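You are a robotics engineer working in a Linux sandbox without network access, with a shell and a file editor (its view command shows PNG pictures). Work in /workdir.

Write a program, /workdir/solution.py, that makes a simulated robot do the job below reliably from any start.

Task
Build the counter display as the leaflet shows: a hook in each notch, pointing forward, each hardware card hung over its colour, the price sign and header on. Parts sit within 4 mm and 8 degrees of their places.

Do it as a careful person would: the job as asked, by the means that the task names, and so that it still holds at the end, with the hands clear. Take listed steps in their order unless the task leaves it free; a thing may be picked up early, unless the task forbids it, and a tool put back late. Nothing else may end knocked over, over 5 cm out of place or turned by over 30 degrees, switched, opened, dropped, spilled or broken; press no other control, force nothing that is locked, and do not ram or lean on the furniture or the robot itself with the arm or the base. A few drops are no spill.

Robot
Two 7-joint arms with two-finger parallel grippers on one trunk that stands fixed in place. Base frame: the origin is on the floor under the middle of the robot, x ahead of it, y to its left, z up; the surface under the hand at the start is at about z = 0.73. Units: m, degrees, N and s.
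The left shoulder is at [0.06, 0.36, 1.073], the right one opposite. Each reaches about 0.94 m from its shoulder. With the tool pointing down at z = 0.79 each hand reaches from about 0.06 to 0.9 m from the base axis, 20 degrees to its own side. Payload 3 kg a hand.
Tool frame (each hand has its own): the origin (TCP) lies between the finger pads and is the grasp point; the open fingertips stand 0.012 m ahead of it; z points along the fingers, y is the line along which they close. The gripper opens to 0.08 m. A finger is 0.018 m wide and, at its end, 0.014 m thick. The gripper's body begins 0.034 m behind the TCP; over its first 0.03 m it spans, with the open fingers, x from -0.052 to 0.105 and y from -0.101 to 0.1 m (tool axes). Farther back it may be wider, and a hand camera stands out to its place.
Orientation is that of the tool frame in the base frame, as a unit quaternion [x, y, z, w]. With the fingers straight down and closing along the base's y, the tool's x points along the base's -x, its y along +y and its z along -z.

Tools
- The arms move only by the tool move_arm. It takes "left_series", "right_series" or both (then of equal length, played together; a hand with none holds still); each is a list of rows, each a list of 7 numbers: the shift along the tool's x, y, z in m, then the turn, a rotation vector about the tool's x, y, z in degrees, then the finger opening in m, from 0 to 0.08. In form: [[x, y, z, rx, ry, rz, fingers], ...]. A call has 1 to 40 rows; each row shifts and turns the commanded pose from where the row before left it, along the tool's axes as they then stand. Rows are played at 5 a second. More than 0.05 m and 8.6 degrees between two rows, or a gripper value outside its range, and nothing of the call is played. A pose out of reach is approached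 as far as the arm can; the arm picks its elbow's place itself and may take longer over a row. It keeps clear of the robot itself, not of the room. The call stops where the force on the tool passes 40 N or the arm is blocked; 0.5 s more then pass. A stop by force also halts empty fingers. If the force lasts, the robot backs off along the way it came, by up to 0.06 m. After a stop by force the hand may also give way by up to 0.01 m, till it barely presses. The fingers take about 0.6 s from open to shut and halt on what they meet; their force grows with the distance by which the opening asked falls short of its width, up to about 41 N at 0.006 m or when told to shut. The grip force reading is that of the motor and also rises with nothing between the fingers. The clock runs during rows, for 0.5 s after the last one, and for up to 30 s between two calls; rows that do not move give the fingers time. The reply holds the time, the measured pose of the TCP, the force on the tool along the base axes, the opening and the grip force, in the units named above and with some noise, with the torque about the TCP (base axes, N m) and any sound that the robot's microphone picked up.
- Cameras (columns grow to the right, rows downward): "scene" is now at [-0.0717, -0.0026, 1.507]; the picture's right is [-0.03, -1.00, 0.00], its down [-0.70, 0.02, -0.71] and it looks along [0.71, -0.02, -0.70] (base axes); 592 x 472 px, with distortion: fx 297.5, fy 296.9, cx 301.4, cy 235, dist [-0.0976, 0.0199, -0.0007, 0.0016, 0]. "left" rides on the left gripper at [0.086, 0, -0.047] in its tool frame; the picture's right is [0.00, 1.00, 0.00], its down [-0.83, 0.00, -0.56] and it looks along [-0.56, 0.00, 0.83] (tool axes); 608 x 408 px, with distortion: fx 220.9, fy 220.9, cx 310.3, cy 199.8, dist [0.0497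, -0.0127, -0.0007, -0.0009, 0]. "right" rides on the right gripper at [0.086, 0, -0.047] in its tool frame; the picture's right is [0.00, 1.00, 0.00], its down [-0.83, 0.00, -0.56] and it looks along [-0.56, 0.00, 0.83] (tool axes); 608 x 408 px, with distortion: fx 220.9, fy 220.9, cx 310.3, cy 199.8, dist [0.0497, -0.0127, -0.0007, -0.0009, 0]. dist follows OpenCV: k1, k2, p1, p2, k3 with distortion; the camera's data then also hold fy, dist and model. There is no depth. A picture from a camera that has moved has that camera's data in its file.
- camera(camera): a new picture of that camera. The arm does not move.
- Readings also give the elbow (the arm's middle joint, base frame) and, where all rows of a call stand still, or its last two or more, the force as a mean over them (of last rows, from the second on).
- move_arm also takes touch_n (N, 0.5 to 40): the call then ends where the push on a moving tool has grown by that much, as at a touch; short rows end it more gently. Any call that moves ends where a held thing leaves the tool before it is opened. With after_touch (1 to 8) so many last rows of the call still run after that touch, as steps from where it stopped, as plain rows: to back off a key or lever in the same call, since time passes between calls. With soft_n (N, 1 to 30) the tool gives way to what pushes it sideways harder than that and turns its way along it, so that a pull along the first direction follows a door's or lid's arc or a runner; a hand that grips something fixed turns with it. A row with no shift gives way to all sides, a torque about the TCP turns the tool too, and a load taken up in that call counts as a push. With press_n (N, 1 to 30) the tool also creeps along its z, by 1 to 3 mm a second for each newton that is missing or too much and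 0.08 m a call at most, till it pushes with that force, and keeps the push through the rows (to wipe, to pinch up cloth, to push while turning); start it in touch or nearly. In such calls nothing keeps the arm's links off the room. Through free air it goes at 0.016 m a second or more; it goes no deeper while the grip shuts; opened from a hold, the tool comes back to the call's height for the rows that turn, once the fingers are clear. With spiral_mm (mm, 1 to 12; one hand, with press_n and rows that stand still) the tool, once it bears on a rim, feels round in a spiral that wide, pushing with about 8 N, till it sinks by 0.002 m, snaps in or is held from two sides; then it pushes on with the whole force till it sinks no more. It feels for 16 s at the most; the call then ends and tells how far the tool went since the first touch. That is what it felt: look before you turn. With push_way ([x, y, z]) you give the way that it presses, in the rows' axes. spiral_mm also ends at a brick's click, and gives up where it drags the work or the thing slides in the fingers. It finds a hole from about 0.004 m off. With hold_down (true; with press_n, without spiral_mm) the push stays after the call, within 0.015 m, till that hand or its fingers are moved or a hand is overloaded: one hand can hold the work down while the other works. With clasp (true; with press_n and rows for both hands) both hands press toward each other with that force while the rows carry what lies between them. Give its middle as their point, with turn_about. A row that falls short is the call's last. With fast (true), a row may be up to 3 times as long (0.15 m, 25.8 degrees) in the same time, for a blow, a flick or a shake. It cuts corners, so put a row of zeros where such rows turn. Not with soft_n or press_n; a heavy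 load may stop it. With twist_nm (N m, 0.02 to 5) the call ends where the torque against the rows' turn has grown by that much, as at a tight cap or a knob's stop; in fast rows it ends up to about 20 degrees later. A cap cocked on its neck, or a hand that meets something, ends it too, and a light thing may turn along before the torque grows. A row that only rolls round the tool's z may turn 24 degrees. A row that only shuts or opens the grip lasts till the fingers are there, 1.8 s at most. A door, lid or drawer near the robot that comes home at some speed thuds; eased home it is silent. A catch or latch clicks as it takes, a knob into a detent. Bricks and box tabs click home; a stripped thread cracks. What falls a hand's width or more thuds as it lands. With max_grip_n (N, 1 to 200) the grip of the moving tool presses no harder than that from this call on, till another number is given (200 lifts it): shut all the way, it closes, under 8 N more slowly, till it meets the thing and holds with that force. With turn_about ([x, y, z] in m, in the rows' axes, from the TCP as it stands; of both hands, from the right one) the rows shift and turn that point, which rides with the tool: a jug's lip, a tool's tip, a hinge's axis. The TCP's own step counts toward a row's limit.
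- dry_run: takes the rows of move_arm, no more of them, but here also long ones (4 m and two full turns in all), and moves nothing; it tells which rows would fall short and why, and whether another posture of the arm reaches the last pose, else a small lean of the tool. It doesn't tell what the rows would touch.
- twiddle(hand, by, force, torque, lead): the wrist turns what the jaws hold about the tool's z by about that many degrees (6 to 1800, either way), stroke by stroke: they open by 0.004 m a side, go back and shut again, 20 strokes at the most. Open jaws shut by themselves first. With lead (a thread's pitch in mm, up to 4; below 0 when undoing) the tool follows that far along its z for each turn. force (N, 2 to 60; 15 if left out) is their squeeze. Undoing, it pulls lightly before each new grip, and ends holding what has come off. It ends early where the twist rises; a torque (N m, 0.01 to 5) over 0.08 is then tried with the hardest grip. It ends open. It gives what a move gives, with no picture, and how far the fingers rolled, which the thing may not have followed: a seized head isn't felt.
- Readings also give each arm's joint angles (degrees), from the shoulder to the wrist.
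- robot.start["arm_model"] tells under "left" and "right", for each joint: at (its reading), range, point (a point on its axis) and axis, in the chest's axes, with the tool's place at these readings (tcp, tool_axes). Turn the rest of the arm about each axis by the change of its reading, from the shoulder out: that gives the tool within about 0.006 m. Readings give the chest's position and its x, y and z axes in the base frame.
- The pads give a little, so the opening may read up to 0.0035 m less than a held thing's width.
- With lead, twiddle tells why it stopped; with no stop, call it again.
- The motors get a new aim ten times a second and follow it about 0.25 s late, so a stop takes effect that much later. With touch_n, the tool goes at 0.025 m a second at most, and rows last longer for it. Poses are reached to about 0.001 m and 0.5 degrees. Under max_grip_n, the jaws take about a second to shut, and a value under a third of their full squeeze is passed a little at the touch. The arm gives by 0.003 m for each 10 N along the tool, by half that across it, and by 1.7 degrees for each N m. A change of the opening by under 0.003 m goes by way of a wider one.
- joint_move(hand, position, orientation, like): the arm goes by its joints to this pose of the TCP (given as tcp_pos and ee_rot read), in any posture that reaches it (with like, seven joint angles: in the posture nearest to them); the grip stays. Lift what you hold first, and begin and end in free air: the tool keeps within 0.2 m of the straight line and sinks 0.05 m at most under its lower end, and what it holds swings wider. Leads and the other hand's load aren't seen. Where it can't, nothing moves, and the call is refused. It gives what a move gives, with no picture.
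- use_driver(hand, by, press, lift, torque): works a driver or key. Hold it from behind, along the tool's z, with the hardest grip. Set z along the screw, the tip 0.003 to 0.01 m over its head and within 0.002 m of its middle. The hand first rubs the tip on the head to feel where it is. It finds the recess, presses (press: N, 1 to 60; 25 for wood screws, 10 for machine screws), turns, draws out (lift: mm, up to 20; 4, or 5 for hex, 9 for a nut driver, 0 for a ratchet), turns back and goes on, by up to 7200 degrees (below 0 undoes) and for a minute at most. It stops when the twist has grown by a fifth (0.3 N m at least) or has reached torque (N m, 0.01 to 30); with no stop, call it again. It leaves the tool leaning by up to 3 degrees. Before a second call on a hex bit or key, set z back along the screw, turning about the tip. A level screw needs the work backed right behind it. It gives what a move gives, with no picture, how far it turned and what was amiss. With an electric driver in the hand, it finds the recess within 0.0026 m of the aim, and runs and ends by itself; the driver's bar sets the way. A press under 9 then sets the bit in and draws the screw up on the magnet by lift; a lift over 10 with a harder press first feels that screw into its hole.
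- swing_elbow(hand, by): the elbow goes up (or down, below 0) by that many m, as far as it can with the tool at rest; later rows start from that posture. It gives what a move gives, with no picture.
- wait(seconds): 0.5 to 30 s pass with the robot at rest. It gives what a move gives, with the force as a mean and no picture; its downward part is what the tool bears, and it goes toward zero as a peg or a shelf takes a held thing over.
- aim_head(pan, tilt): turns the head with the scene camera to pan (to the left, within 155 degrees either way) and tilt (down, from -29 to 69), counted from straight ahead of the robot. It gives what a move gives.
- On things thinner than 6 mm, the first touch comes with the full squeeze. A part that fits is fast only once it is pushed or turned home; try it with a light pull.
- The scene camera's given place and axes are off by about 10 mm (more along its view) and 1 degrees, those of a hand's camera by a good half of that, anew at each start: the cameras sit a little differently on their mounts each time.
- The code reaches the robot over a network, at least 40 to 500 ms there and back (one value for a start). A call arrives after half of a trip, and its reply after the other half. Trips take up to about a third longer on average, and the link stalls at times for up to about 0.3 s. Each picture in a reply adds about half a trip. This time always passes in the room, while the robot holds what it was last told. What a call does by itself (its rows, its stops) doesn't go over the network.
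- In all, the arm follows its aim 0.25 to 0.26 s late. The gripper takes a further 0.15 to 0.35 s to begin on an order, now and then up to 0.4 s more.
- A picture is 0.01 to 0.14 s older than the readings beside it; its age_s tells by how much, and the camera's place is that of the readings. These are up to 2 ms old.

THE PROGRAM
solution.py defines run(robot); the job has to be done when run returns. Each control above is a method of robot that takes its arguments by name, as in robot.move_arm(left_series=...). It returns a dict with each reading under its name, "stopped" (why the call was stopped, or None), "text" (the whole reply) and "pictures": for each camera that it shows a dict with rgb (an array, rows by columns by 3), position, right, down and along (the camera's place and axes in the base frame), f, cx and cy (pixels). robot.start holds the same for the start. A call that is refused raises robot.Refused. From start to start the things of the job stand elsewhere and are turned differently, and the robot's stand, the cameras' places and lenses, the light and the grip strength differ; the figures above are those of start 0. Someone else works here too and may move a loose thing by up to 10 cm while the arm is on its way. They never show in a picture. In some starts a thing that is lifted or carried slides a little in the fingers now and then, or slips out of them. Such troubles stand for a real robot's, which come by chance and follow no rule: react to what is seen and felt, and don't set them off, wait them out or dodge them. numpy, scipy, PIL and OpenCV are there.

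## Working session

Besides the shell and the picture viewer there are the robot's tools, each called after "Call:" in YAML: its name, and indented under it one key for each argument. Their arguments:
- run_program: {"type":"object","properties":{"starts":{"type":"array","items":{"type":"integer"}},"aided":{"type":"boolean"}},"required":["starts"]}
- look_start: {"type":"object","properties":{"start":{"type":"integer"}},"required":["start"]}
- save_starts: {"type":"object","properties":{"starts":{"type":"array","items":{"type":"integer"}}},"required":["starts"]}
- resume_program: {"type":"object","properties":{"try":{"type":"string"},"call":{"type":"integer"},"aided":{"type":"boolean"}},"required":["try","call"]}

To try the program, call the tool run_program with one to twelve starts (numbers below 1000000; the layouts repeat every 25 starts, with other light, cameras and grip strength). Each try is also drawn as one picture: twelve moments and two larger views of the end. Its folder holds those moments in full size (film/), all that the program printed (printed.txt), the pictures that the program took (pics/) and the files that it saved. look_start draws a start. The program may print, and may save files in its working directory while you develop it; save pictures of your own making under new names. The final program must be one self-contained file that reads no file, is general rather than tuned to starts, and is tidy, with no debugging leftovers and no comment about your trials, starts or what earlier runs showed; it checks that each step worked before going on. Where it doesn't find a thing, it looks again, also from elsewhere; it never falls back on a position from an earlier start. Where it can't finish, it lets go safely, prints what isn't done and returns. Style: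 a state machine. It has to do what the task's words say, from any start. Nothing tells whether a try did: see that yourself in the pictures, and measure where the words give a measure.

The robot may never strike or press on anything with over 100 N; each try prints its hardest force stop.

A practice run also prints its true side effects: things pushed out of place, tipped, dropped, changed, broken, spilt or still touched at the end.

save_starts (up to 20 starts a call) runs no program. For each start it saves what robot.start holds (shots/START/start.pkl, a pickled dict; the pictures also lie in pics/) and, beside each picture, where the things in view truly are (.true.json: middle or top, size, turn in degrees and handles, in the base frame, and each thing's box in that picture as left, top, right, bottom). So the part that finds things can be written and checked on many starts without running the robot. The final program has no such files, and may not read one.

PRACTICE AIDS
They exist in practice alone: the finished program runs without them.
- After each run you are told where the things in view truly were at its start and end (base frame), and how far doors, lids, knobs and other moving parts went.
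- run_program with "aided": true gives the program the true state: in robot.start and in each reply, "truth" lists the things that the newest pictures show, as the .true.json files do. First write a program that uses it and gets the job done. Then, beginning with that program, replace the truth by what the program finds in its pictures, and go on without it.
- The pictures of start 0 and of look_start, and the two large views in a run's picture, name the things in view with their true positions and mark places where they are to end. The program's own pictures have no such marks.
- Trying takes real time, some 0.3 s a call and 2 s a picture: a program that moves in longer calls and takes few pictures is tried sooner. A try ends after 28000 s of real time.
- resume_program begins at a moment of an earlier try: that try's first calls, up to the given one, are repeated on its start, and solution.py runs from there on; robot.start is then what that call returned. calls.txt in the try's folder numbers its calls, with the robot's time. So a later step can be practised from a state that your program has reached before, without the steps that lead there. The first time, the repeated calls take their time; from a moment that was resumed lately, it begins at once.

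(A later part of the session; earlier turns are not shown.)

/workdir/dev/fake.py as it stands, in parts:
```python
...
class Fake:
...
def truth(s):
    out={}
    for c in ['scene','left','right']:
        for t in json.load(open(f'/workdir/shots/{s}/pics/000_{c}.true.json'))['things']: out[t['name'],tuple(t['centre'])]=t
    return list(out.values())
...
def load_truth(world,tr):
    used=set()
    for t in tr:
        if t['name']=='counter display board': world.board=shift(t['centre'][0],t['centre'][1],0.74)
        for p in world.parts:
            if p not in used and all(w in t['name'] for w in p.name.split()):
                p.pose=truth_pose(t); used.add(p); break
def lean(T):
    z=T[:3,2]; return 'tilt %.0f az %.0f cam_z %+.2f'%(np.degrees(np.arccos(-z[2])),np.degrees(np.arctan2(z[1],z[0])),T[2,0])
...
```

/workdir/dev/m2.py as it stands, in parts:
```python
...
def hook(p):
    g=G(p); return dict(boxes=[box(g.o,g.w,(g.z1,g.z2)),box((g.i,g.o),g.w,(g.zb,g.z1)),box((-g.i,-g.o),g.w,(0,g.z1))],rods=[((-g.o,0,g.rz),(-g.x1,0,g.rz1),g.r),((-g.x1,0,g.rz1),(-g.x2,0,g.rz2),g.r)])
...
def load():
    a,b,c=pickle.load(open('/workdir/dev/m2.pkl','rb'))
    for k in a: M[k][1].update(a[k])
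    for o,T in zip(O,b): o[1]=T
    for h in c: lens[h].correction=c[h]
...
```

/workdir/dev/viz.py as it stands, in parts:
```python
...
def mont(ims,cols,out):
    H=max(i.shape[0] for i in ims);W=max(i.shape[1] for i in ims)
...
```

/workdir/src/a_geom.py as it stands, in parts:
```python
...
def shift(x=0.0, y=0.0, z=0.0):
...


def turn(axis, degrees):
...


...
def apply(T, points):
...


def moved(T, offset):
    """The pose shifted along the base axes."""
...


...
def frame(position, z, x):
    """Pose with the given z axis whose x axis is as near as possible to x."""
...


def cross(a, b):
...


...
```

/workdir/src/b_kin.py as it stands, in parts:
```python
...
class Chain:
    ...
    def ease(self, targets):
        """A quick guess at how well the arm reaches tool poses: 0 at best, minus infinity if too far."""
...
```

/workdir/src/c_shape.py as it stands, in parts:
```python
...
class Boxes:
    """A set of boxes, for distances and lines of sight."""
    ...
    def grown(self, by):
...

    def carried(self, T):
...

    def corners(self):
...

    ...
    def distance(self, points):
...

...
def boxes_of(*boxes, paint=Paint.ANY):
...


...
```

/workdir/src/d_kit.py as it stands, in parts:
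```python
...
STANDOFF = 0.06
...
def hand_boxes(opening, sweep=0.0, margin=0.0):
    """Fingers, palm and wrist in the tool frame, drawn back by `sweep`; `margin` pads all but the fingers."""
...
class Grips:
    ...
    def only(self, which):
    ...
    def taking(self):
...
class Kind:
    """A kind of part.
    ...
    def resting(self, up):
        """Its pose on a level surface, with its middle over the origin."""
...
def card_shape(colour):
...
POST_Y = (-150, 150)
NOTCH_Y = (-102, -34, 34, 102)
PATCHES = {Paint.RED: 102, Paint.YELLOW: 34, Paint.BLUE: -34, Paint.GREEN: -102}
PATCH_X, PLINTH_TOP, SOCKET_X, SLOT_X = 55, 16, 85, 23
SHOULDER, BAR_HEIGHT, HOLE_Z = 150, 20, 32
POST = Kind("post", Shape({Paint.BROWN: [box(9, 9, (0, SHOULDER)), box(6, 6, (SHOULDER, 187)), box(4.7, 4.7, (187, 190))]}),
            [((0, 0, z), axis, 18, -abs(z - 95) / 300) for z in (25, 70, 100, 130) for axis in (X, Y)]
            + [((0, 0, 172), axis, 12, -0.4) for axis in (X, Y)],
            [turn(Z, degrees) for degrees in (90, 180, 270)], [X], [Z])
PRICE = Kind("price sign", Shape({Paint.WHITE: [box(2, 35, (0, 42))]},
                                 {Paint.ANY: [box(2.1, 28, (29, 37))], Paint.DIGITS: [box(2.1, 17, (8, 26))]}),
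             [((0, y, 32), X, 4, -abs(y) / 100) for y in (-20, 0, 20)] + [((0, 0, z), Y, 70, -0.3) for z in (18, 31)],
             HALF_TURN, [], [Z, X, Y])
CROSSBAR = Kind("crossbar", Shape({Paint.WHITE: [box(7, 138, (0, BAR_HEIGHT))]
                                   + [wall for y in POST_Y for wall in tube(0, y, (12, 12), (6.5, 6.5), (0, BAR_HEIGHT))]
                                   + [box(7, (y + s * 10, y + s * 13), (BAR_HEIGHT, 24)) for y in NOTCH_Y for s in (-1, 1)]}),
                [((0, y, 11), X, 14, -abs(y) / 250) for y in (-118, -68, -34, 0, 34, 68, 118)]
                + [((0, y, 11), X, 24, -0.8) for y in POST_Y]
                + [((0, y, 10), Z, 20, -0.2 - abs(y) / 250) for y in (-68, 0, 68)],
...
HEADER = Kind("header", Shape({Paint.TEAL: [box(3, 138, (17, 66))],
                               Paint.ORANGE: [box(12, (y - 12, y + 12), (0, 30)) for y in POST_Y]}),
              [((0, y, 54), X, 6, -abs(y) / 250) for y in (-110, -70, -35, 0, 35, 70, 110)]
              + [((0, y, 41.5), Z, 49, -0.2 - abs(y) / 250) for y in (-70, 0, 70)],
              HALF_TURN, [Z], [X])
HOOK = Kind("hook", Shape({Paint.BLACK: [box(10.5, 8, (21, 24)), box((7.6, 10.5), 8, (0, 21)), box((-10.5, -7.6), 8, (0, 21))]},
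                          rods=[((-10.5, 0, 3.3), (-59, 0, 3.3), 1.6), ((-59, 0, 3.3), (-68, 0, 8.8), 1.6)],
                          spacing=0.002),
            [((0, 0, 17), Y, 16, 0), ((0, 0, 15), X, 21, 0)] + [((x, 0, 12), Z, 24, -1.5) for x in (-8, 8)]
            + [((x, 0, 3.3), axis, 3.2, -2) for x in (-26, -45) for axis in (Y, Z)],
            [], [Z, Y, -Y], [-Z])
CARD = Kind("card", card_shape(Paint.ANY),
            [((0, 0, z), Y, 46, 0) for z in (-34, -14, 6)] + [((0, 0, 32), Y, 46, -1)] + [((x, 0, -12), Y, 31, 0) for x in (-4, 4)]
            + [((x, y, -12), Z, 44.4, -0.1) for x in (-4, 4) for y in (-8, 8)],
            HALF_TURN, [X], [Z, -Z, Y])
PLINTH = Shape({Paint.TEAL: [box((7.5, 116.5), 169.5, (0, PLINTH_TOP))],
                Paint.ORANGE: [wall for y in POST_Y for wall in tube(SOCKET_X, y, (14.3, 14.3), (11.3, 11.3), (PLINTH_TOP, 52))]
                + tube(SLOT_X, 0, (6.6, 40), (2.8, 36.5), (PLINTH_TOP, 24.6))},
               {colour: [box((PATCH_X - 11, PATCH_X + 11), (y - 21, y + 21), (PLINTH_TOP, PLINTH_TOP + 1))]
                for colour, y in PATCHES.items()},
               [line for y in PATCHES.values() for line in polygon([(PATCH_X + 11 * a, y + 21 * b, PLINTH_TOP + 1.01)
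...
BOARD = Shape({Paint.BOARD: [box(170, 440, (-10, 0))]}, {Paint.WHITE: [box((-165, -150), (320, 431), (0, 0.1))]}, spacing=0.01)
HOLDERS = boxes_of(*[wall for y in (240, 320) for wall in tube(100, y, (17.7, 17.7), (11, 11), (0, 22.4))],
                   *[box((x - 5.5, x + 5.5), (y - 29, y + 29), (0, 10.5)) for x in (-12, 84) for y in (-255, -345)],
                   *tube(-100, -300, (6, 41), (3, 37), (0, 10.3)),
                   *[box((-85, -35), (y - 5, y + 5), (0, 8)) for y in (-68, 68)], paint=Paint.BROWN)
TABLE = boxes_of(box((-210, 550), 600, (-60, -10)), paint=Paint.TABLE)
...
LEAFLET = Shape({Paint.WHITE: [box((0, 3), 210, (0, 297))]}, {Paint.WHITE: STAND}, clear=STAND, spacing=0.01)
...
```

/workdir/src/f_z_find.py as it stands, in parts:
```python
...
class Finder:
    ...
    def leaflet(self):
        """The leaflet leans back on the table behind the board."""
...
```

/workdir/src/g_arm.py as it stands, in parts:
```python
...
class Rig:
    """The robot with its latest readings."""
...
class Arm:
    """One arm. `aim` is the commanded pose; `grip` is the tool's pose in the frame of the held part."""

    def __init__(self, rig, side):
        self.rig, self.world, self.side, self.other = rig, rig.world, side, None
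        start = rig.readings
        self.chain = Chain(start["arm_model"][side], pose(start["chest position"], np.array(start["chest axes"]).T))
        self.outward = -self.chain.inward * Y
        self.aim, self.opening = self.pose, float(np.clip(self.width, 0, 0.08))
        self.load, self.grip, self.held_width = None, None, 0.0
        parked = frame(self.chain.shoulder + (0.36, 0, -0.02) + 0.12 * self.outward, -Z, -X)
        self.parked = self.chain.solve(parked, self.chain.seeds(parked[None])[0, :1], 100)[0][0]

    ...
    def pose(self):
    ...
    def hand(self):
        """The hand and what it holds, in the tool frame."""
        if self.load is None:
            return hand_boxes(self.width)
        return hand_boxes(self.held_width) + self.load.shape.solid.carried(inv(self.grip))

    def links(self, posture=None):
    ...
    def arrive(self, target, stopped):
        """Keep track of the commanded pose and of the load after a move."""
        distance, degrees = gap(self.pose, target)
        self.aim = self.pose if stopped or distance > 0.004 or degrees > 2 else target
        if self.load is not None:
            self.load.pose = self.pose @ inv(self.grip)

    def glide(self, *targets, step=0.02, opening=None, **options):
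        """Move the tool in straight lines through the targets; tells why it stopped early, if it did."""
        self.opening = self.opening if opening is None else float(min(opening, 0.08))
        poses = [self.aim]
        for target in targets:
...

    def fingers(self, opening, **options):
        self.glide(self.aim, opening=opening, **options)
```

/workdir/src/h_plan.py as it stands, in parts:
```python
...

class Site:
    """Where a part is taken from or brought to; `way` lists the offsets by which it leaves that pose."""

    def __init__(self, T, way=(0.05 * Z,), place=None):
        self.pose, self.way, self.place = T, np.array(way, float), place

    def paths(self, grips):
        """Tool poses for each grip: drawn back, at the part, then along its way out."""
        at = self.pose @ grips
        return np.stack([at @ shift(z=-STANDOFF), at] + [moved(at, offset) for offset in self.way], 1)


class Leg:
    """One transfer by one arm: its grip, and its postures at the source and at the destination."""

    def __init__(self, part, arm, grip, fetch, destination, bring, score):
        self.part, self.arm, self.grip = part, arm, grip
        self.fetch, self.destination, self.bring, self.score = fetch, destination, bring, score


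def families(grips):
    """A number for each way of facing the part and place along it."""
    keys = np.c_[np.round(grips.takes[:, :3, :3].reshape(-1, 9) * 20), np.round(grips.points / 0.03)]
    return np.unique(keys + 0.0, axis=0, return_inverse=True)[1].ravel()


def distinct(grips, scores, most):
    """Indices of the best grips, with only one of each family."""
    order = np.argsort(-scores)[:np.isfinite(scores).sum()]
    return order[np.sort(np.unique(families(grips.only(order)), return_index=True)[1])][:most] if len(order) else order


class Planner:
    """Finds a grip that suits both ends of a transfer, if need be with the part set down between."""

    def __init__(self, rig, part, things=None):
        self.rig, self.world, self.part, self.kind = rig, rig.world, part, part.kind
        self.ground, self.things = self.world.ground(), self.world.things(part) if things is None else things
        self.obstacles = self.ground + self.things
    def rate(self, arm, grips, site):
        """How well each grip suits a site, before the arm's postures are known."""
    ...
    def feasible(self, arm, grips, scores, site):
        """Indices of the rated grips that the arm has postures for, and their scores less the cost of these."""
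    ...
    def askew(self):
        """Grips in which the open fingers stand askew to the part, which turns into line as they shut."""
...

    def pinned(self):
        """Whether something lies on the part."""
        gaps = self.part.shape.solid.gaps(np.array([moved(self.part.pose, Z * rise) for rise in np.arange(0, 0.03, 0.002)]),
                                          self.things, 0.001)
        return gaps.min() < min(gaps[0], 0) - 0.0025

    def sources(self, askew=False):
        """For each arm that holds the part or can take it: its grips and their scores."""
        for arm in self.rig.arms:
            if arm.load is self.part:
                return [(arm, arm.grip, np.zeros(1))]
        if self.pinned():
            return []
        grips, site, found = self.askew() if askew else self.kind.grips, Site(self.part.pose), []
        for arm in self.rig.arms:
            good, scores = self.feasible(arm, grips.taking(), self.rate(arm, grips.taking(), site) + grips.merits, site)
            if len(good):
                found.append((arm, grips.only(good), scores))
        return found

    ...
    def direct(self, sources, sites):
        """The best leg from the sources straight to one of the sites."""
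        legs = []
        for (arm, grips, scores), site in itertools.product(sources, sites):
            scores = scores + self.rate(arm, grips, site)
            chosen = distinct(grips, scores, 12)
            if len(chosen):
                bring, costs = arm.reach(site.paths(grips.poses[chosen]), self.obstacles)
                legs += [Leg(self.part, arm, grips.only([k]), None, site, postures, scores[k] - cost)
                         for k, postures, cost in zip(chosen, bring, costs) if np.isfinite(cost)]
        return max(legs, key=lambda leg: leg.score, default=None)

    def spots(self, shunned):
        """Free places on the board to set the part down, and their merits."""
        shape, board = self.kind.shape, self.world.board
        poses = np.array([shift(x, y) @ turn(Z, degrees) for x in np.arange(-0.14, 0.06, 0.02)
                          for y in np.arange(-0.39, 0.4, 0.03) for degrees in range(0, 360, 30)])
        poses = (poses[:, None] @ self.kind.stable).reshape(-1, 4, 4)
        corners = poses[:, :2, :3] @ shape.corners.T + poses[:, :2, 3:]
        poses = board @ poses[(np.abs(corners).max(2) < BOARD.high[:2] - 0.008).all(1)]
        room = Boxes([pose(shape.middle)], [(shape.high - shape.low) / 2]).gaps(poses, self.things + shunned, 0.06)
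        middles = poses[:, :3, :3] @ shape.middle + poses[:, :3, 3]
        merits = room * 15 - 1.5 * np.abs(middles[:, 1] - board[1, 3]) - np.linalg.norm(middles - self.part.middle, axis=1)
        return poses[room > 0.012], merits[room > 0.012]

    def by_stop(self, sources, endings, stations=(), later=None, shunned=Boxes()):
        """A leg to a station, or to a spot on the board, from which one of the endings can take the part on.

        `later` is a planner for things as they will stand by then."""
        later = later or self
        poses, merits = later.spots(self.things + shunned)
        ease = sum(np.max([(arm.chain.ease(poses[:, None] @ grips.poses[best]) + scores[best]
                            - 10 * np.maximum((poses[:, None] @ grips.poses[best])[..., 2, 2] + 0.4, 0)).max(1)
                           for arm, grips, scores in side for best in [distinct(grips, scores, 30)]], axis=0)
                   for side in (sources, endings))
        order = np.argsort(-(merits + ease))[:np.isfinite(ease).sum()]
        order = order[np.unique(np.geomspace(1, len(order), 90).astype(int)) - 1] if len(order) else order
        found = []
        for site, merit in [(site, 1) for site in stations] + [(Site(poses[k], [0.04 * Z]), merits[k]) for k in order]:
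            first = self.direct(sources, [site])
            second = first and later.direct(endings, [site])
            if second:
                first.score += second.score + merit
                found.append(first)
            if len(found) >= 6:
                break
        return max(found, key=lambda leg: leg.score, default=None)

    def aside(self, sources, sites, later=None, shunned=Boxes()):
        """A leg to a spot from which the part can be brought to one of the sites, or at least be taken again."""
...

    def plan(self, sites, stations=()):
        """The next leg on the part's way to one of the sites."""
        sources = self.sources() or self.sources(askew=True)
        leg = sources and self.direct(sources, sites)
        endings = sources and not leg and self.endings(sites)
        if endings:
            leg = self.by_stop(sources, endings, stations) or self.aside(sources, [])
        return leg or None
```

View /workdir/v/a.png

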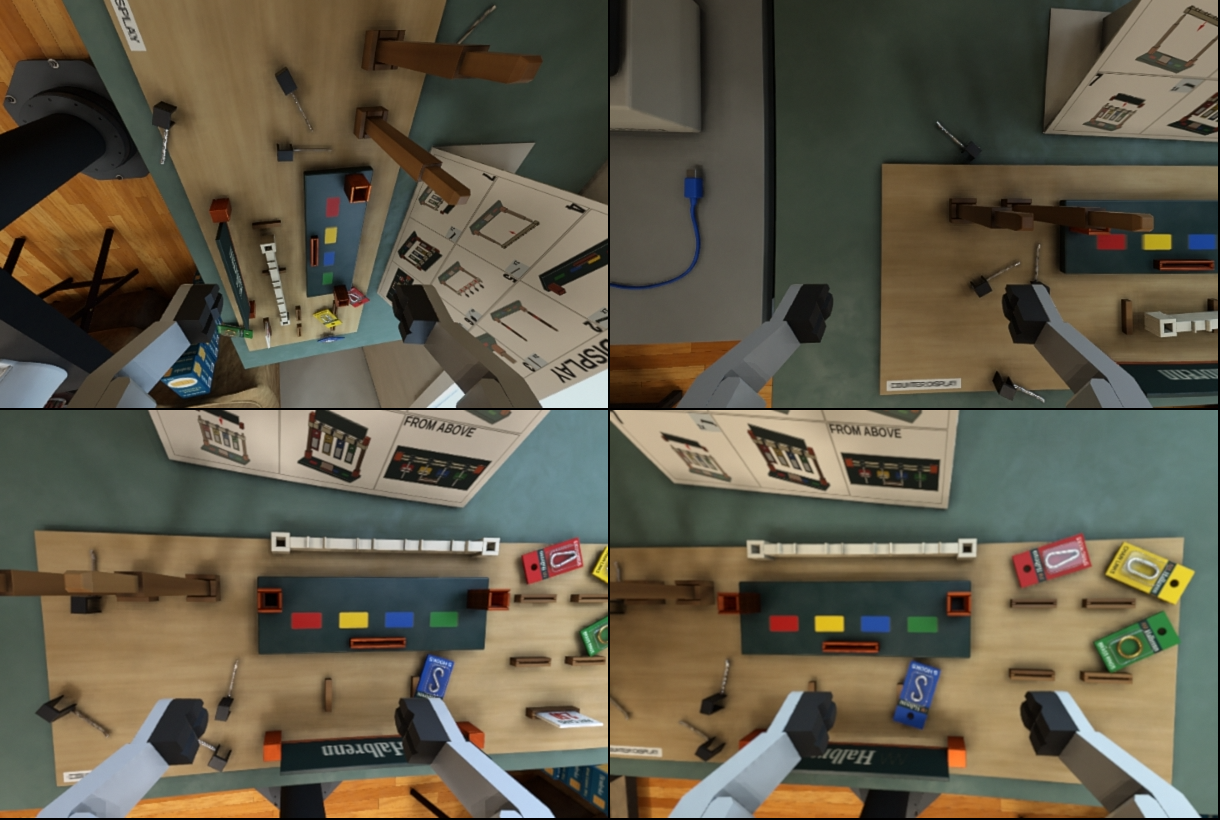

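```bash
cd /workdir; cat > src/f_world.py <<'EOF'


# ---------------------------------------------------------------- what is known of the table

class Trouble(Exception):
    """A step did not go as planned."""


class Part:
    """`misses` lists the grips that came to nothing, as tool poses in the part's frame."""

    def __init__(self, kind, colour=None):
        self.kind, self.colour = kind, colour
        self.shape = card_shape(colour) if colour else kind.shape
        self.name = f"{colour.name.lower()} {kind.name}" if colour else kind.name
        self.pose, self.misses = None, []

    @property
    def solid(self):
        return self.shape.solid.carried(self.pose)

    @property
    def middle(self):
        return apply(self.pose, self.shape.middle)

    def like(self, T):
        """Of the poses in which the part looks as it does now, the one nearest to T."""
        return min((self.pose @ twin for twin in self.kind.twins), key=lambda same: gap(same, T)[1])

    def miss(self, T):
        """How far the part's middle is from where it would be at T, and by how much it is turned."""
        middle = pose(self.shape.middle)
        return gap(self.like(T) @ middle, T @ middle)


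class Place:
    """Where a part is to end (mm, in the board's frame), and the places whose parts carry it.

    way: the offsets by which a part leaves the place; at the last but one it is just free
    play: how far it may be off along each axis at that point and still go in; 0 along the way itself
    """

    def __init__(self, name, kind, home, way, play, supports=(), colour=None):
        self.name, self.kind, self.colour, self.supports = name, kind, colour, supports
        self.home, self.way, self.play = pose(np.array(home) / 1000), np.array(way) / 1000, np.array(play) / 1000
        self.part, self.setbacks = None, 0

    def takes(self, part):
        return part.kind is self.kind and part.colour is self.colour


def leaflet_places():
    """The places in the leaflet's order."""
    def upward(depth):
        return [(0, 0, depth + 6), (0, 0, depth + 27)]

    bar_z = PLINTH_TOP + SHOULDER
    hook_z, header_z = bar_z - 1, bar_z + BAR_HEIGHT
    posts = [Place(f"{side} post", POST, (SOCKET_X, y, PLINTH_TOP), upward(36), (2, 2, 0))
             for side, y in zip(("right", "left"), POST_Y)]
    price = Place("price sign", PRICE, (SLOT_X, 0, PLINTH_TOP), upward(9), (0.8, 1.5, 0))
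    bar = Place("crossbar", CROSSBAR, (SOCKET_X, 0, bar_z), upward(40), (1.6, 1.6, 0), posts)
    hooks = {y: Place(f"hook over {colour.name.lower()}", HOOK, (SOCKET_X, y, hook_z), upward(23), (0.6, 2, 0), [bar])
             for colour, y in reversed(PATCHES.items())}
    over_the_tip = [(0, 0, 3.7), (-28, 0, 3.7), (-38, 0, 8.7), (-47, 0, 9.2), (-66, 0, 9.2)]
    cards = [Place(f"{colour.name.lower()} card", CARD, (PATCH_X, y, hook_z - HOLE_Z - 0.4), over_the_tip, (0, 3, 3),
                   [hooks[y]], colour) for colour, y in PATCHES.items()]
    header = Place("header", HEADER, (SOCKET_X, 0, header_z), upward(20), (1.6, 1.6, 0), posts)
    return [*posts, price, bar, *hooks.values(), *cards, header]


class World:
    """The board's pose, the leaflet, the parts and their places; a pose is None while it is not known."""

    def __init__(self):
        self.board = None
        self.leaflet = Part(Kind("leaflet", LEAFLET, [], [], [], []))
        self.parts = ([Part(kind) for kind in (CROSSBAR, HEADER, POST, POST, PRICE)]
                      + [Part(CARD, colour) for colour in PATCHES] + [Part(HOOK) for _ in NOTCH_Y])
        self.places = leaflet_places()

    def known(self, *without):
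        return [part for part in (self.leaflet, *self.parts) if part.pose is not None and part not in without]

    def place_of(self, part):
        return next((place for place in self.places if place.part is part), None)

    def loose(self, *without):
        return [part for part in self.known(self.leaflet, *without) if not self.place_of(part)]

    def seat(self, place):
        """The pose in which a part fits the place, as its supports really stand."""
        home = self.board @ place.home
        if not place.supports or not all(support.part for support in place.supports):
            return home
        if len(place.supports) == 1:
            support = place.supports[0]
            return support.part.like(self.board @ support.home) @ inv(support.home) @ place.home
        right, left = (apply(support.part.pose, POST.shape.high * Z) for support in place.supports)
        return frame((*(right + left)[:2] / 2, home[2, 3]), Z, np.cross(left - right, Z))

    def ground(self):
        return (TABLE + BOARD.solid).carried(self.board)

    def sunk(self, shape, poses):
        """How deep the shape reaches into the board or the table at each pose."""
        on_board = np.float32(inv(self.board) @ poses)
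        x, y, z = (on_board[:, :3, :3] @ np.float32(shape.corners.T) + on_board[:, :3, 3:]).transpose(1, 0, 2)
        inside = np.minimum(BOARD.high[0] - np.abs(x), BOARD.high[1] - np.abs(y))
        return np.maximum(np.where(inside > 0, np.minimum(inside, -z), -1), BOARD.low[2] - z).max(1)

    def things(self, *without):
        """All that stands on the board and the table."""
        return sum((part.solid for part in self.known(*without)), (HOLDERS + PLINTH.solid).carried(self.board))

    def obstacles(self, *without):
        """What the arms must keep clear of; before the first survey, all the room in which things may stand."""
        if self.board is None:
            return UNSEEN_TABLE
        if self.leaflet.pose is None:
            return self.ground() + UNSEEN_THINGS.carried(self.board)
        return self.ground() + self.things(*without)

    def drawn(self, *without):
        """All that is known, as a camera sees it."""
        if self.board is None:
            return Boxes()
        return sum((part.shape.shown.carried(part.pose) for part in self.known(*without)),
                   (TABLE + BOARD.shown + HOLDERS + PLINTH.shown).carried(self.board))
EOF
cat >> src/d_kit.py <<'EOF'
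TABLE_HEIGHT = 0.73
UNSEEN_TABLE = boxes_of(box((450, 1400), 900, (0, 950)), box((900, 1400), 900, (0, 1010)))
UNSEEN_THINGS = boxes_of(box((-110, 190), 400, (0, 195)), box(200, 470, (0, 80)), box((230, 450), 430, (0, 270)))
EOF
python - <<'EOF'
p='/workdir/src/g_arm.py'; s=open(p).read()
s=s.replace('''    """One arm. `aim` is the commanded pose; `grip` is the tool's pose in the frame of the held part."""''','''    """One arm. `aim` is the commanded pose; `load` is the part that it holds, and `grip` tells how."""''')
s=s.replace('''        self.load, self.grip, self.held_width = None, None, 0.0
''','''        self.load = self.grip = None
''')
s=s.replace('''        return hand_boxes(self.held_width) + self.load.shape.solid.carried(inv(self.grip))
''','''        return hand_boxes(self.width) + self.load.shape.solid.carried(inv(self.grip.poses[0]))
''')
s=s.replace('''        if self.load is not None:
            self.load.pose = self.pose @ inv(self.grip)
''','''        if self.load is not None:
            self.load.pose = self.pose @ inv(self.grip.poses[0])
            if self.width < 0.4 * self.grip.widths[0]:
                lost, self.load = self.load, None
                lost.pose = None
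                raise Trouble(f"the {lost.name} has slipped out of the {self.side} hand")
''')
s=s.replace('''    def fingers(self, opening, **options):
        self.glide(self.aim, opening=opening, **options)
''','''    def feel(self, *targets, step=0.004, force=5):
        """Move so that the tool truly passes through the targets, and end at a touch; tells whether it touched."""
        lag = self.aim @ inv(self.pose)
        return bool(self.glide(*[lag @ target for target in targets], step=step, touch_n=force))

    def fingers(self, opening):
        if abs(min(opening, 0.08) - self.opening) > 5e-4:
            self.glide(self.aim, opening=opening)
''')
open(p,'w').write(s)

p='/workdir/src/h_plan.py'; s=open(p).read()
a=s.index('class Site'); b=s.index('def families')
s=s[:a]+'''class Site:
    """Where a part is taken from or brought to; `way` lists the offsets by which it leaves that pose."""

    def __init__(self, T, way=(0.05 * Z,), place=None):
        self.pose, self.way, self.place = T, np.array(way, float), place

    def paths(self, grips):
        """Tool poses for each grip: drawn back, at the part, then along its way out."""
        at = self.pose @ grips
        return np.stack([at @ shift(z=-STANDOFF), at] + [moved(at, offset) for offset in self.way], 1)


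def sites_at(world, place):
    """The sites of a place, one for each way round that its part fits."""
    seat = world.seat(place)
    return [Site(seat @ twin, place.way @ seat[:3, :3].T, place) for twin in place.kind.twins]


def site_of(world, part):
    """A part's present site: it leaves upward, unless it is a card that hangs on a hook."""
    for place in world.places:
        if part.kind is place.kind is CARD and place.supports[0].part:
            seat = world.seat(place)
            if part.miss(seat)[0] < 0.035:
                way = apply(seat, place.way) - part.pose[:3, 3]
                return Site(part.pose, [offset for offset in way if offset @ seat[:3, 0] < 0.002] or way[-1:])
    return Site(part.pose)


class Leg:
    """One transfer by one arm: its grip, its destination and its postures there."""

    def __init__(self, part, arm, grip, destination, postures, score):
        self.part, self.arm, self.grip = part, arm, grip
        self.destination, self.postures, self.score = destination, postures, score


'''+s[b:]
s=s.replace("Leg(self.part, arm, grips.only([k]), None, site, postures, scores[k] - cost)","Leg(self.part, arm, grips.only([k]), site, postures, scores[k] - cost)")
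s=s.replace('''    def pinned(self):
        """Whether something lies on the part."""
        gaps = self.part.shape.solid.gaps(np.array([moved(self.part.pose, Z * rise) for rise in np.arange(0, 0.03, 0.002)]),
                                          self.things, 0.001)
        return gaps.min() < min(gaps[0], 0) - 0.0025
''','''    def pinned(self, site):
        """Whether something lies on the part."""
        gaps = self.part.shape.solid.gaps(np.array([moved(site.pose, share * site.way[0]) for share in np.linspace(0, 1, 25)]),
                                          self.things, 0.001)
        return gaps.min() < min(gaps[0], 0) - 0.0025
''')
s=s.replace('''        if self.pinned():
            return []
        grips, site, found = self.askew() if askew else self.kind.grips, Site(self.part.pose), []
        for arm in self.rig.arms:
            good, scores = self.feasible(arm, grips.taking(), self.rate(arm, grips.taking(), site) + grips.merits, site)
''','''        site, found = site_of(self.world, self.part), []
        if self.pinned(site):
            return []
        grips = self.askew() if askew else self.kind.grips
        merits = grips.merits - 1.5 * sum(np.abs(grips.takes[:, :3, :3] - miss[:3, :3]).max((1, 2)) < 0.3
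                                          for miss in self.part.misses)
        for arm in self.rig.arms:
            good, scores = self.feasible(arm, grips.taking(), self.rate(arm, grips.taking(), site) + merits, site)
''')
s=s.replace('''    def spots(self, shunned):
        """Free places on the board to set the part down, and their merits."""''','''    def spots(self, shunned, rests):
        """Free places on the board to set the part down, and their merits."""''')
s=s.replace("poses = (poses[:, None] @ self.kind.stable).reshape(-1, 4, 4)","poses = (poses[:, None] @ rests).reshape(-1, 4, 4)")
s=s.replace("poses, merits = later.spots(self.things + shunned)","poses, merits = later.spots(self.things + shunned, self.kind.stable)")
a=s.index('    def plan(self')
s=s[:a]+'''    def anywhere(self, arm):
        """A leg that lays the held part on a free spot, tilted no more than it is now."""
        poses, merits = self.spots(Boxes(), self.kind.resting(self.part.pose[2, :3])[None])
        merits = merits + arm.chain.ease(poses @ arm.grip.poses[0]) - [gap(T, self.part.pose)[1] / 100 for T in poses]
        for T, rise in itertools.product(poses[np.argsort(-merits)[:20]], (0, 0.01, 0.025)):
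            leg = self.direct(self.sources(), [Site(moved(T, rise * Z), [0.04 * Z])])
            if leg:
                return leg
        return None


class Strategy:
    """Decides which part to move next and where to: first those that the display would shut in, then the next in order."""

    def __init__(self, rig):
        self.rig, self.world = rig, rig.world
        self.verdicts = {}

    def places_for(self, part):
        return [place for place in self.world.places if place.takes(part) and not place.part]

    def built(self, places):
        """The empty ones among the places, filled."""
        return sum((place.kind.shape.solid.carried(self.world.board @ place.home).grown(0.003)
                    for place in places if not place.part), Boxes())

    def at_its_turn(self, part):
        """A planner for the part with the display built up to its last place and all loose parts gone."""
        places = self.world.places
        last = max(k for k, place in enumerate(places) if place.takes(part))
        return Planner(self.rig, part, self.world.things(part, *self.world.loose()) + self.built(places[:last]))

    def endangered(self, part):
        """Whether the part will be out of reach when its turn has come."""
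        T, verdict = self.verdicts.get(part, (None, None))
        if T is None or part.miss(T) > (0.003, 0):
            verdict = not self.at_its_turn(part).sources()
            self.verdicts[part] = part.pose, verdict
        return verdict

    def in_the_way(self, place, part):
        """The loose parts that lie where this one has to pass into the place."""
        poses = sites_at(self.world, place)[0].paths(np.eye(4)[None])[0, 1:]
        return [other for other in self.world.loose(part) if part.shape.solid.gaps(poses, other.solid, 0.002).min() < 0.002]

    def blocker(self, part, works):
        """A loose part near this one without which a planner for it works."""
        near = sorted(self.world.loose(part), key=lambda other: other.solid.distance(part.middle[None])[0])
        if not works(Planner(self.rig, part, self.world.things(part, *near))):
            return None
        for count in range(1, len(near) + 1):
            if works(Planner(self.rig, part, self.world.things(part, *near[:count]))):
                return near[count - 1]
        return None

    def send(self, part, place):
        """The next leg on a part's way to a place, if need be by way of a like place or of the board."""
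        planner, sites = Planner(self.rig, part), sites_at(self.world, place)
        sources = planner.sources() or planner.sources(askew=True)
        leg = sources and planner.direct(sources, sites)
        endings = sources and not leg and planner.endings(sites)
        if endings:
            stations = [site for other in self.places_for(part) if other is not place and part.kind is POST
                        and not self.in_the_way(other, part) for site in sites_at(self.world, other)]
            leg = planner.by_stop(sources, endings, stations) or planner.aside(sources, [])
        return leg or None

    def clear(self, part, shunned=Boxes()):
        """The next leg on a part's way to a spot where it can be had at its turn."""
        planner, later = Planner(self.rig, part), self.at_its_turn(part)
        sources = planner.sources() or planner.sources(askew=True)
        sites = [site for place in self.places_for(part)[:1] for site in sites_at(self.world, place)]
        return sources and planner.aside(sources, sites, later, shunned) or None

    def free(self, part, place, works, depth=2):
        """An errand for a part that keeps a planner for this one from working; `place` is the one that is due."""
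        other = depth and self.blocker(part, works)
        if not other:
            return None
        errands = [functools.partial(self.clear, other, part.solid.grown(0.08))]
        if place.takes(other) and works(Planner(self.rig, part, self.world.things(part, *self.world.loose()) + self.built([place]))):
            errands.insert(0, functools.partial(self.send, other, place))
        return first_of(errands) or self.free(other, place, can_take, depth - 1)

    def rescue(self, place):
        """An errand that gets a part away from where it would be out of reach later."""
        for part in self.world.loose():
            if not place.takes(part) and self.endangered(part):
                errand = first_of([functools.partial(self.clear, part)]) or self.free(part, place, can_take)
                if errand:
                    return errand
        return None

    def fill(self, place):
        """An errand that brings a part nearer to the place."""
        later = self.world.places[self.world.places.index(place):]
        parts = self.world.loose() + [other.part for other in later if other.part and other.kind is POST]
        parts = [part for part in parts if place.takes(part)]
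        for part in parts:
            for other in self.in_the_way(place, part):
                if other not in parts:
                    return first_of([functools.partial(self.clear, other)]) or self.free(other, place, can_take)
        parts = [part for part in parts if not self.in_the_way(place, part)]
        errands = [first_of([functools.partial(self.send, part, place)]) for part in parts]
        if any(errands):
            return max(filter(None, errands), key=lambda errand: errand[1].score + 10 * (errand[1].destination.place is place))
        sites = sites_at(self.world, place)
        errands = (self.free(part, place, lambda planner: can_take(planner) and planner.endings(sites)) for part in parts)
        return next(filter(None, errands), None)


def can_take(planner):
    return planner.sources() or planner.sources(askew=True)


def first_of(plans):
    """An errand: the first plan that yields a leg, and that leg."""
    for plan in plans:
        leg = plan()
        if leg:
            return plan, leg
    return None
'''
open(p,'w').write(s)
EOF
cat > dev/t_plan.py <<'EOF'
from fake import *
import os
def layout(n):
    w=World(); rig=Rig(Fake(n),w); load_truth(w,truth(n)); f='/workdir/dev/lay%d.pkl'%n
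    if os.path.exists(f):
        w.board,w.leaflet.pose,ps=pickle.load(open(f,'rb'))
        for p,T in zip(w.parts,ps): p.pose=T
    else: w.leaflet.pose=w.board@shift(0.215,0.03,-0.004)@turn(Y,30)
    for a in rig.arms: rig.readings[a.side+'_joint angles']=np.degrees(a.parked)
    return w,rig
def loc(w,x): return '(%d,%d)'%tuple((apply(inv(w.board),x)*1000).round()[:2])
if __name__=='__main__':
  for n in map(int,sys.argv[1:]):
    w,rig=layout(n); B=w.board; out=[]; t0=time.time(); S=Strategy(rig); skip=set(); legs=0
    for it in range(45):
        place=next((p for p in w.places if not p.part and p not in skip),None)
        if not place: break
        e=S.rescue(place) or S.fill(place)
        if not e: out.append('NONE '+place.name); skip.add(place); continue
        leg=e[1]; p=leg.part; d=leg.destination; legs+=1
        old=w.place_of(p)
        if old: old.part=None
        if d.place is not place:
            out.append('%s%s%s>%s'%(p.name,loc(w,p.middle),'' if leg.grip.firm[0] else '~' if np.allclose(leg.grip.takes,leg.grip.poses) else '~~',d.place.name if d.place else loc(w,apply(d.pose,p.shape.middle))))
        p.pose=d.pose
        if d.place: d.place.part=p
    print(n,'%.0fs'%(time.time()-t0),legs,'legs;','; '.join(out),flush=True)
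EOF
export OMP_NUM_THREADS=1; (timeout 560 python dev/t_plan.py 0 1 2 3 4 5 6  > /tmp/a.txt 2>&1 &  timeout 560 python dev/t_plan.py 8 10 11 13 16 18 19 21 23 > /tmp/b.txt 2>&1; wait); cat /tmp/a.txt /tmp/b.txt
```

```text
0 14s 17 legs; red card(195,-254)~>(-120,-180); hook(-65,393)>(-80,150); hook(-27,204)>(-60,180); hook(161,333)>(-80,180)
1 11s 18 legs; yellow card(187,-218)~>(-120,150); hook(-5,283)>(-80,300); hook(-60,531)>(-60,270); hook(75,406)>(-20,270); red card(-60,-223)>(-120,300)
2 10s 17 legs; red card(121,-19)~>(-40,240); hook(-106,404)>(-140,330); hook(27,293)>(-140,330); hook(158,377)~>(-100,360)
3 14s 18 legs; yellow card(142,-246)>(-100,270); hook(41,328)>(-60,150); hook(-61,510)>(-40,180); blue card(-60,-301)>(-80,-210); green card(168,-394)~>(-120,270)
4 12s 18 legs; red card(134,-216)~>(-100,180); hook(209,327)~~>(-100,270); hook(-165,233)>(-140,330); hook(9,204)>(0,270); blue card(85,-450)>(-100,240)
5 61s 45 legs; blue card(-16,-159)>(-120,-150); green card(175,-341)~>(-100,-390); crossbar(-60,0)>(-140,90); blue card(-120,-150)>(-100,-150); blue card(-100,-150)>(-80,-150); blue card(-80,-150)>(-80,-150); blue card(-80,-150)>(-80,-150); blue card(-80,-150)>(-80,-150); blue card(-80,-150)>(-80,-150); blue card(-80,-150)>(-80,-150); blue card(-80,-150)>(-80,-150); blue card(-80,-150)>(-80,-150); blue card(-80,-150)>(-80,-150); blue card(-80,-150)>(-80,-150); blue card(-80,-150)>(-80,-150); blue card(-80,-150)>(-80,-150); blue card(-80,-150)>(-80,-150); blue card(-80,-150)>(-80,-150); blue card(-80,-150)>(-80,-150); blue card(-80,-150)>(-80,-150); blue card(-80,-150)>(-80,-150); blue card(-80,-150)>(-80,-150); blue card(-80,-150)>(-80,-150); blue card(-80,-150)>(-80,-150); blue card(-80,-150)>(-80,-150); blue card(-80,-150)>(-80,-150); blue card(-80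,-150)>(-80,-150); blue card(-80,-150)>(-80,-150); blue card(-80,-150)>(-80,-150); blue card(-80,-150)>(-80,-150); blue card(-80,-150)>(-80,-150); blue card(-80,-150)>(-80,-150); blue card(-80,-150)>(-80,-150); blue card(-80,-150)>(-80,-150); blue card(-80,-150)>(-80,-150); blue card(-80,-150)>(-80,-150); blue card(-80,-150)>(-80,-150); blue card(-80,-150)>(-80,-150); blue card(-80,-150)>(-80,-150); blue card(-80,-150)>(-80,-150); blue card(-80,-150)>(-80,-150); blue card(-80,-150)>(-80,-150); blue card(-80,-150)>(-80,-150); blue card(-80,-150)>(-80,-150); blue card(-80,-150)>(-80,-150)
6 16s 18 legs; post(100,320)>left post; hook(-94,428)>(-100,240); hook(-108,530)>(-80,240); hook(113,379)>(-80,270); NONE hook over red; green card(183,-340)~>(-60,270); green card(-60,270)>(-100,270)
8 15s 18 legs; yellow card(161,-148)~>(40,-240); hook(-127,400)>(-80,150); hook(-51,233)>(-60,150); red card(179,-256)~~>(-100,300); blue card(170,-332)>(-100,300)
10 9s 15 legs; yellow card(154,-136)>(-40,240); hook(-89,310)>(-140,270)
11 10s 17 legs; hook(-10,360)>(-60,0); hook(-74,445)>(-60,0); hook(202,303)>(0,300); yellow card(194,-265)~>(-60,-150)
13 114s 45 legs; hook(-8,211)>(-140,270); hook(-67,467)>(-60,360); hook(-60,360)>(-120,270); hook(-120,270)>(-100,300); hook(-100,300)>(-80,330); hook(-80,330)>(-80,240); hook(-80,240)>(-60,270); hook(-60,270)>(-60,270); hook(-60,270)>(-100,240); hook(-100,240)>(-80,270); hook(-80,270)>(-80,270); hook(-80,270)>(-100,240); hook(-100,240)>(-120,240); hook(-120,240)>(-120,270); hook(-120,270)>(-40,270); hook(-40,270)>(-60,240); hook(-60,240)>(-60,240); hook(-60,240)>(-60,240); hook(-60,240)>(-60,240); hook(-60,240)>(-60,240); hook(-60,240)>(-60,240); hook(-60,240)>(-60,240); hook(-60,240)>(-60,240); hook(-60,240)>(-60,240); hook(-60,240)>(-60,240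); hook(-60,240)>(-60,240); hook(-60,240)>(-60,240); hook(-60,240)>(-60,240); hook(-60,240)>(-60,240); hook(-60,240)>(-60,240); hook(-60,240)>(-60,240); hook(-60,240)>(-60,240); hook(-60,240)>(-60,240); hook(-60,240)>(-60,240); hook(-60,240)>(-60,240); hook(-60,240)>(-60,240); hook(-60,240)>(-60,240); hook(-60,240)>(-60,240); hook(-60,240)>(-60,240); hook(-60,240)>(-60,240)
16 17s 14 legs; hook(-118,349)>(-120,270); hook(78,274)>(-80,240); NONE red card; yellow card(129,-399)>(-100,270); NONE green card
18 17s 18 legs; hook(-23,346)>(-80,300); hook(95,403)>(-60,270); hook(-198,254)~>(-140,-390); NONE hook over red; yellow card(176,-401)>(-40,270); blue card(-197,-114)>(-100,300); green card(37,-254)>(-100,-390)
19 15s 17 legs; hook(20,250)>(-60,270); hook(25,396)>(-80,240); hook(201,338)>(-60,270); green card(13,-418)>(-100,-390)
21 11s 18 legs; red card(153,19)~>(0,240); hook(-18,379)>(-120,270); hook(-98,512)>(-120,270); hook(75,371)>(-120,270); yellow card(-161,-201)>(-80,270)
23 11s 17 legs; blue card(-50,-93)>(-60,0); crossbar(161,-13)~~>(-60,-270); hook(-75,399)>(-80,240); red card(142,-275)>(-100,270)
```

```bash
cd /workdir; export OMP_NUM_THREADS=1; cat > dev/t_dbg.py <<'EOF'
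from t_plan import *
def upto(n,cond):
    w,rig=layout(n); S=Strategy(rig); skip=set()
    for it in range(45):
        place=next((p for p in w.places if not p.part and p not in skip),None)
        if cond(w,place,it): return w,rig,S,place
        e=S.rescue(place) or S.fill(place)
        if not e: skip.add(place); continue
        leg=e[1]; p=leg.part; d=leg.destination; old=w.place_of(p)
        if old: old.part=None
        p.pose=d.pose
        if d.place: d.place.part=p
def desc(S,T=None): return [(a.side,len(g),round(float(sc.max()),1),sorted(set((g.widths*1000).round().astype(int).tolist()))) for a,g,sc in S]
def topview(w,out,extra=None):
    im=np.full((520,1100,3),230,np.uint8); iB=inv(w.board)
    def px(P): P=apply(iB,P.reshape(-1,3))*1000; return np.int32(np.c_[550-P[:,1],280-P[:,0]])
    bx=w.drawn()+(extra or Boxes())
    for k in np.argsort(bx.corners()[:,:,2].max(1)):
        c=PALETTE.get(Paint(bx.paints[k]),((255,0,255),)*2)[1][::-1]
        h=cv2.convexHull(px(bx.corners()[k])); 
        if bx.paints[k]: cv2.fillConvexPoly(im,h,tuple(int(min(255,1.3*x)) for x in c))
        cv2.polylines(im,[h],True,(0,0,0) if bx.paints[k] else (255,0,255),1)
    return im
if __name__=='__main__':
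    w,rig,S,place=upto(1,lambda w,p,i:p.name=='red card'); p=[q for q in w.parts if q.name=='red card'][0]; P=Planner(rig,p)
    print('L1',desc(P.sources()),desc(P.endings(sites_at(w,place)))); ims=[topview(w,0)]
    for a,g,sc in P.endings(sites_at(w,place)): print(a.side,[lean((w.seat(place)@g.poses[k]))+' w%d'%(g.widths[k]*1000) for k in distinct(g,sc,8)])
    w,rig,S,place=upto(5,lambda w,p,i:i==5); print('L5',place.name,[(q.name,S.endangered(q)) for q in w.loose() if S.endangered(q)]); ims.append(topview(w,0))
    w,rig,S,place=upto(13,lambda w,p,i:i==14); print('L13',place.name,[(q.name,S.endangered(q)) for q in w.loose() if S.endangered(q)]); ims.append(topview(w,0))
    for p in w.loose():
        if p.kind is HOOK: P=Planner(rig,p); print(desc(P.sources()),desc(P.endings(sites_at(w,place))))
    w,rig,S,place=upto(6,lambda w,p,i:p.name=='hook over red'); ims.append(topview(w,0))
    for p in w.loose():
        if p.kind is HOOK: P=Planner(rig,p); print('L6',S.endangered(p),desc(P.sources()),desc(S.at_its_turn(p).sources()),desc(P.endings(sites_at(w,place))))
    w,rig=layout(16); ims.append(topview(w,0)); w,rig=layout(18); ims.append(topview(w,0))
    from viz import mont
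    mont([cv2.resize(i,None,fx=.7,fy=.7,interpolation=cv2.INTER_AREA) for i in ims],2,'/workdir/v/a.png')
EOF
python dev/t_dbg.py
```

```text
L1 [('right', 41, 0.7, [44])] [('left', 72, 1.6, [31, 46]), ('left', 72, 1.6, [31, 46]), ('right', 72, 1.8, [31, 46]), ('right', 72, 1.8, [31, 46])]
left ['tilt 75 az -0 cam_z +0.97 w46', 'tilt 75 az -0 cam_z +0.97 w46', 'tilt 15 az -0 cam_z -0.26 w46', 'tilt 15 az -0 cam_z +0.26 w46', 'tilt 60 az -0 cam_z +0.87 w46', 'tilt 90 az -0 cam_z +1.00 w46', 'tilt 30 az -0 cam_z -0.50 w46', 'tilt 30 az -0 cam_z +0.50 w46']
left ['tilt 75 az 180 cam_z +0.97 w46', 'tilt 75 az 180 cam_z +0.97 w46', 'tilt 15 az 180 cam_z -0.26 w46', 'tilt 15 az 180 cam_z +0.26 w46', 'tilt 60 az 180 cam_z +0.87 w46', 'tilt 90 az 180 cam_z +1.00 w46', 'tilt 30 az 180 cam_z -0.50 w46', 'tilt 30 az 180 cam_z +0.50 w46']
right ['tilt 15 az -0 cam_z -0.26 w46', 'tilt 15 az -0 cam_z +0.26 w46', 'tilt 75 az -0 cam_z +0.97 w46', 'tilt 75 az -0 cam_z +0.97 w46', 'tilt 60 az -0 cam_z +0.87 w46', 'tilt 90 az -0 cam_z +1.00 w46', 'tilt 30 az -0 cam_z -0.50 w46', 'tilt 30 az -0 cam_z +0.50 w46']
right ['tilt 15 az 180 cam_z -0.26 w46', 'tilt 15 az 180 cam_z +0.26 w46', 'tilt 75 az 180 cam_z +0.97 w46', 'tilt 75 az 180 cam_z +0.97 w46', 'tilt 60 az 180 cam_z +0.87 w46', 'tilt 90 az 180 cam_z +1.00 w46', 'tilt 30 az 180 cam_z -0.50 w46', 'tilt 30 az 180 cam_z +0.50 w46']
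L5 right post []
L13 hook over blue []
[('left', 133, 1.9, [3, 21, 24]), ('right', 43, 1.2, [3, 21, 24])] [('right', 20, 1.2, [21])]
[('left', 250, 2.0, [3, 16, 21])] [('right', 20, 1.2, [21])]
[('left', 272, 2.1, [3, 16, 21])] [('right', 20, 1.2, [21])]
L6 True [] [] [('left', 2, -0.6, [21]), ('right', 7, 0.6, [21])]
```

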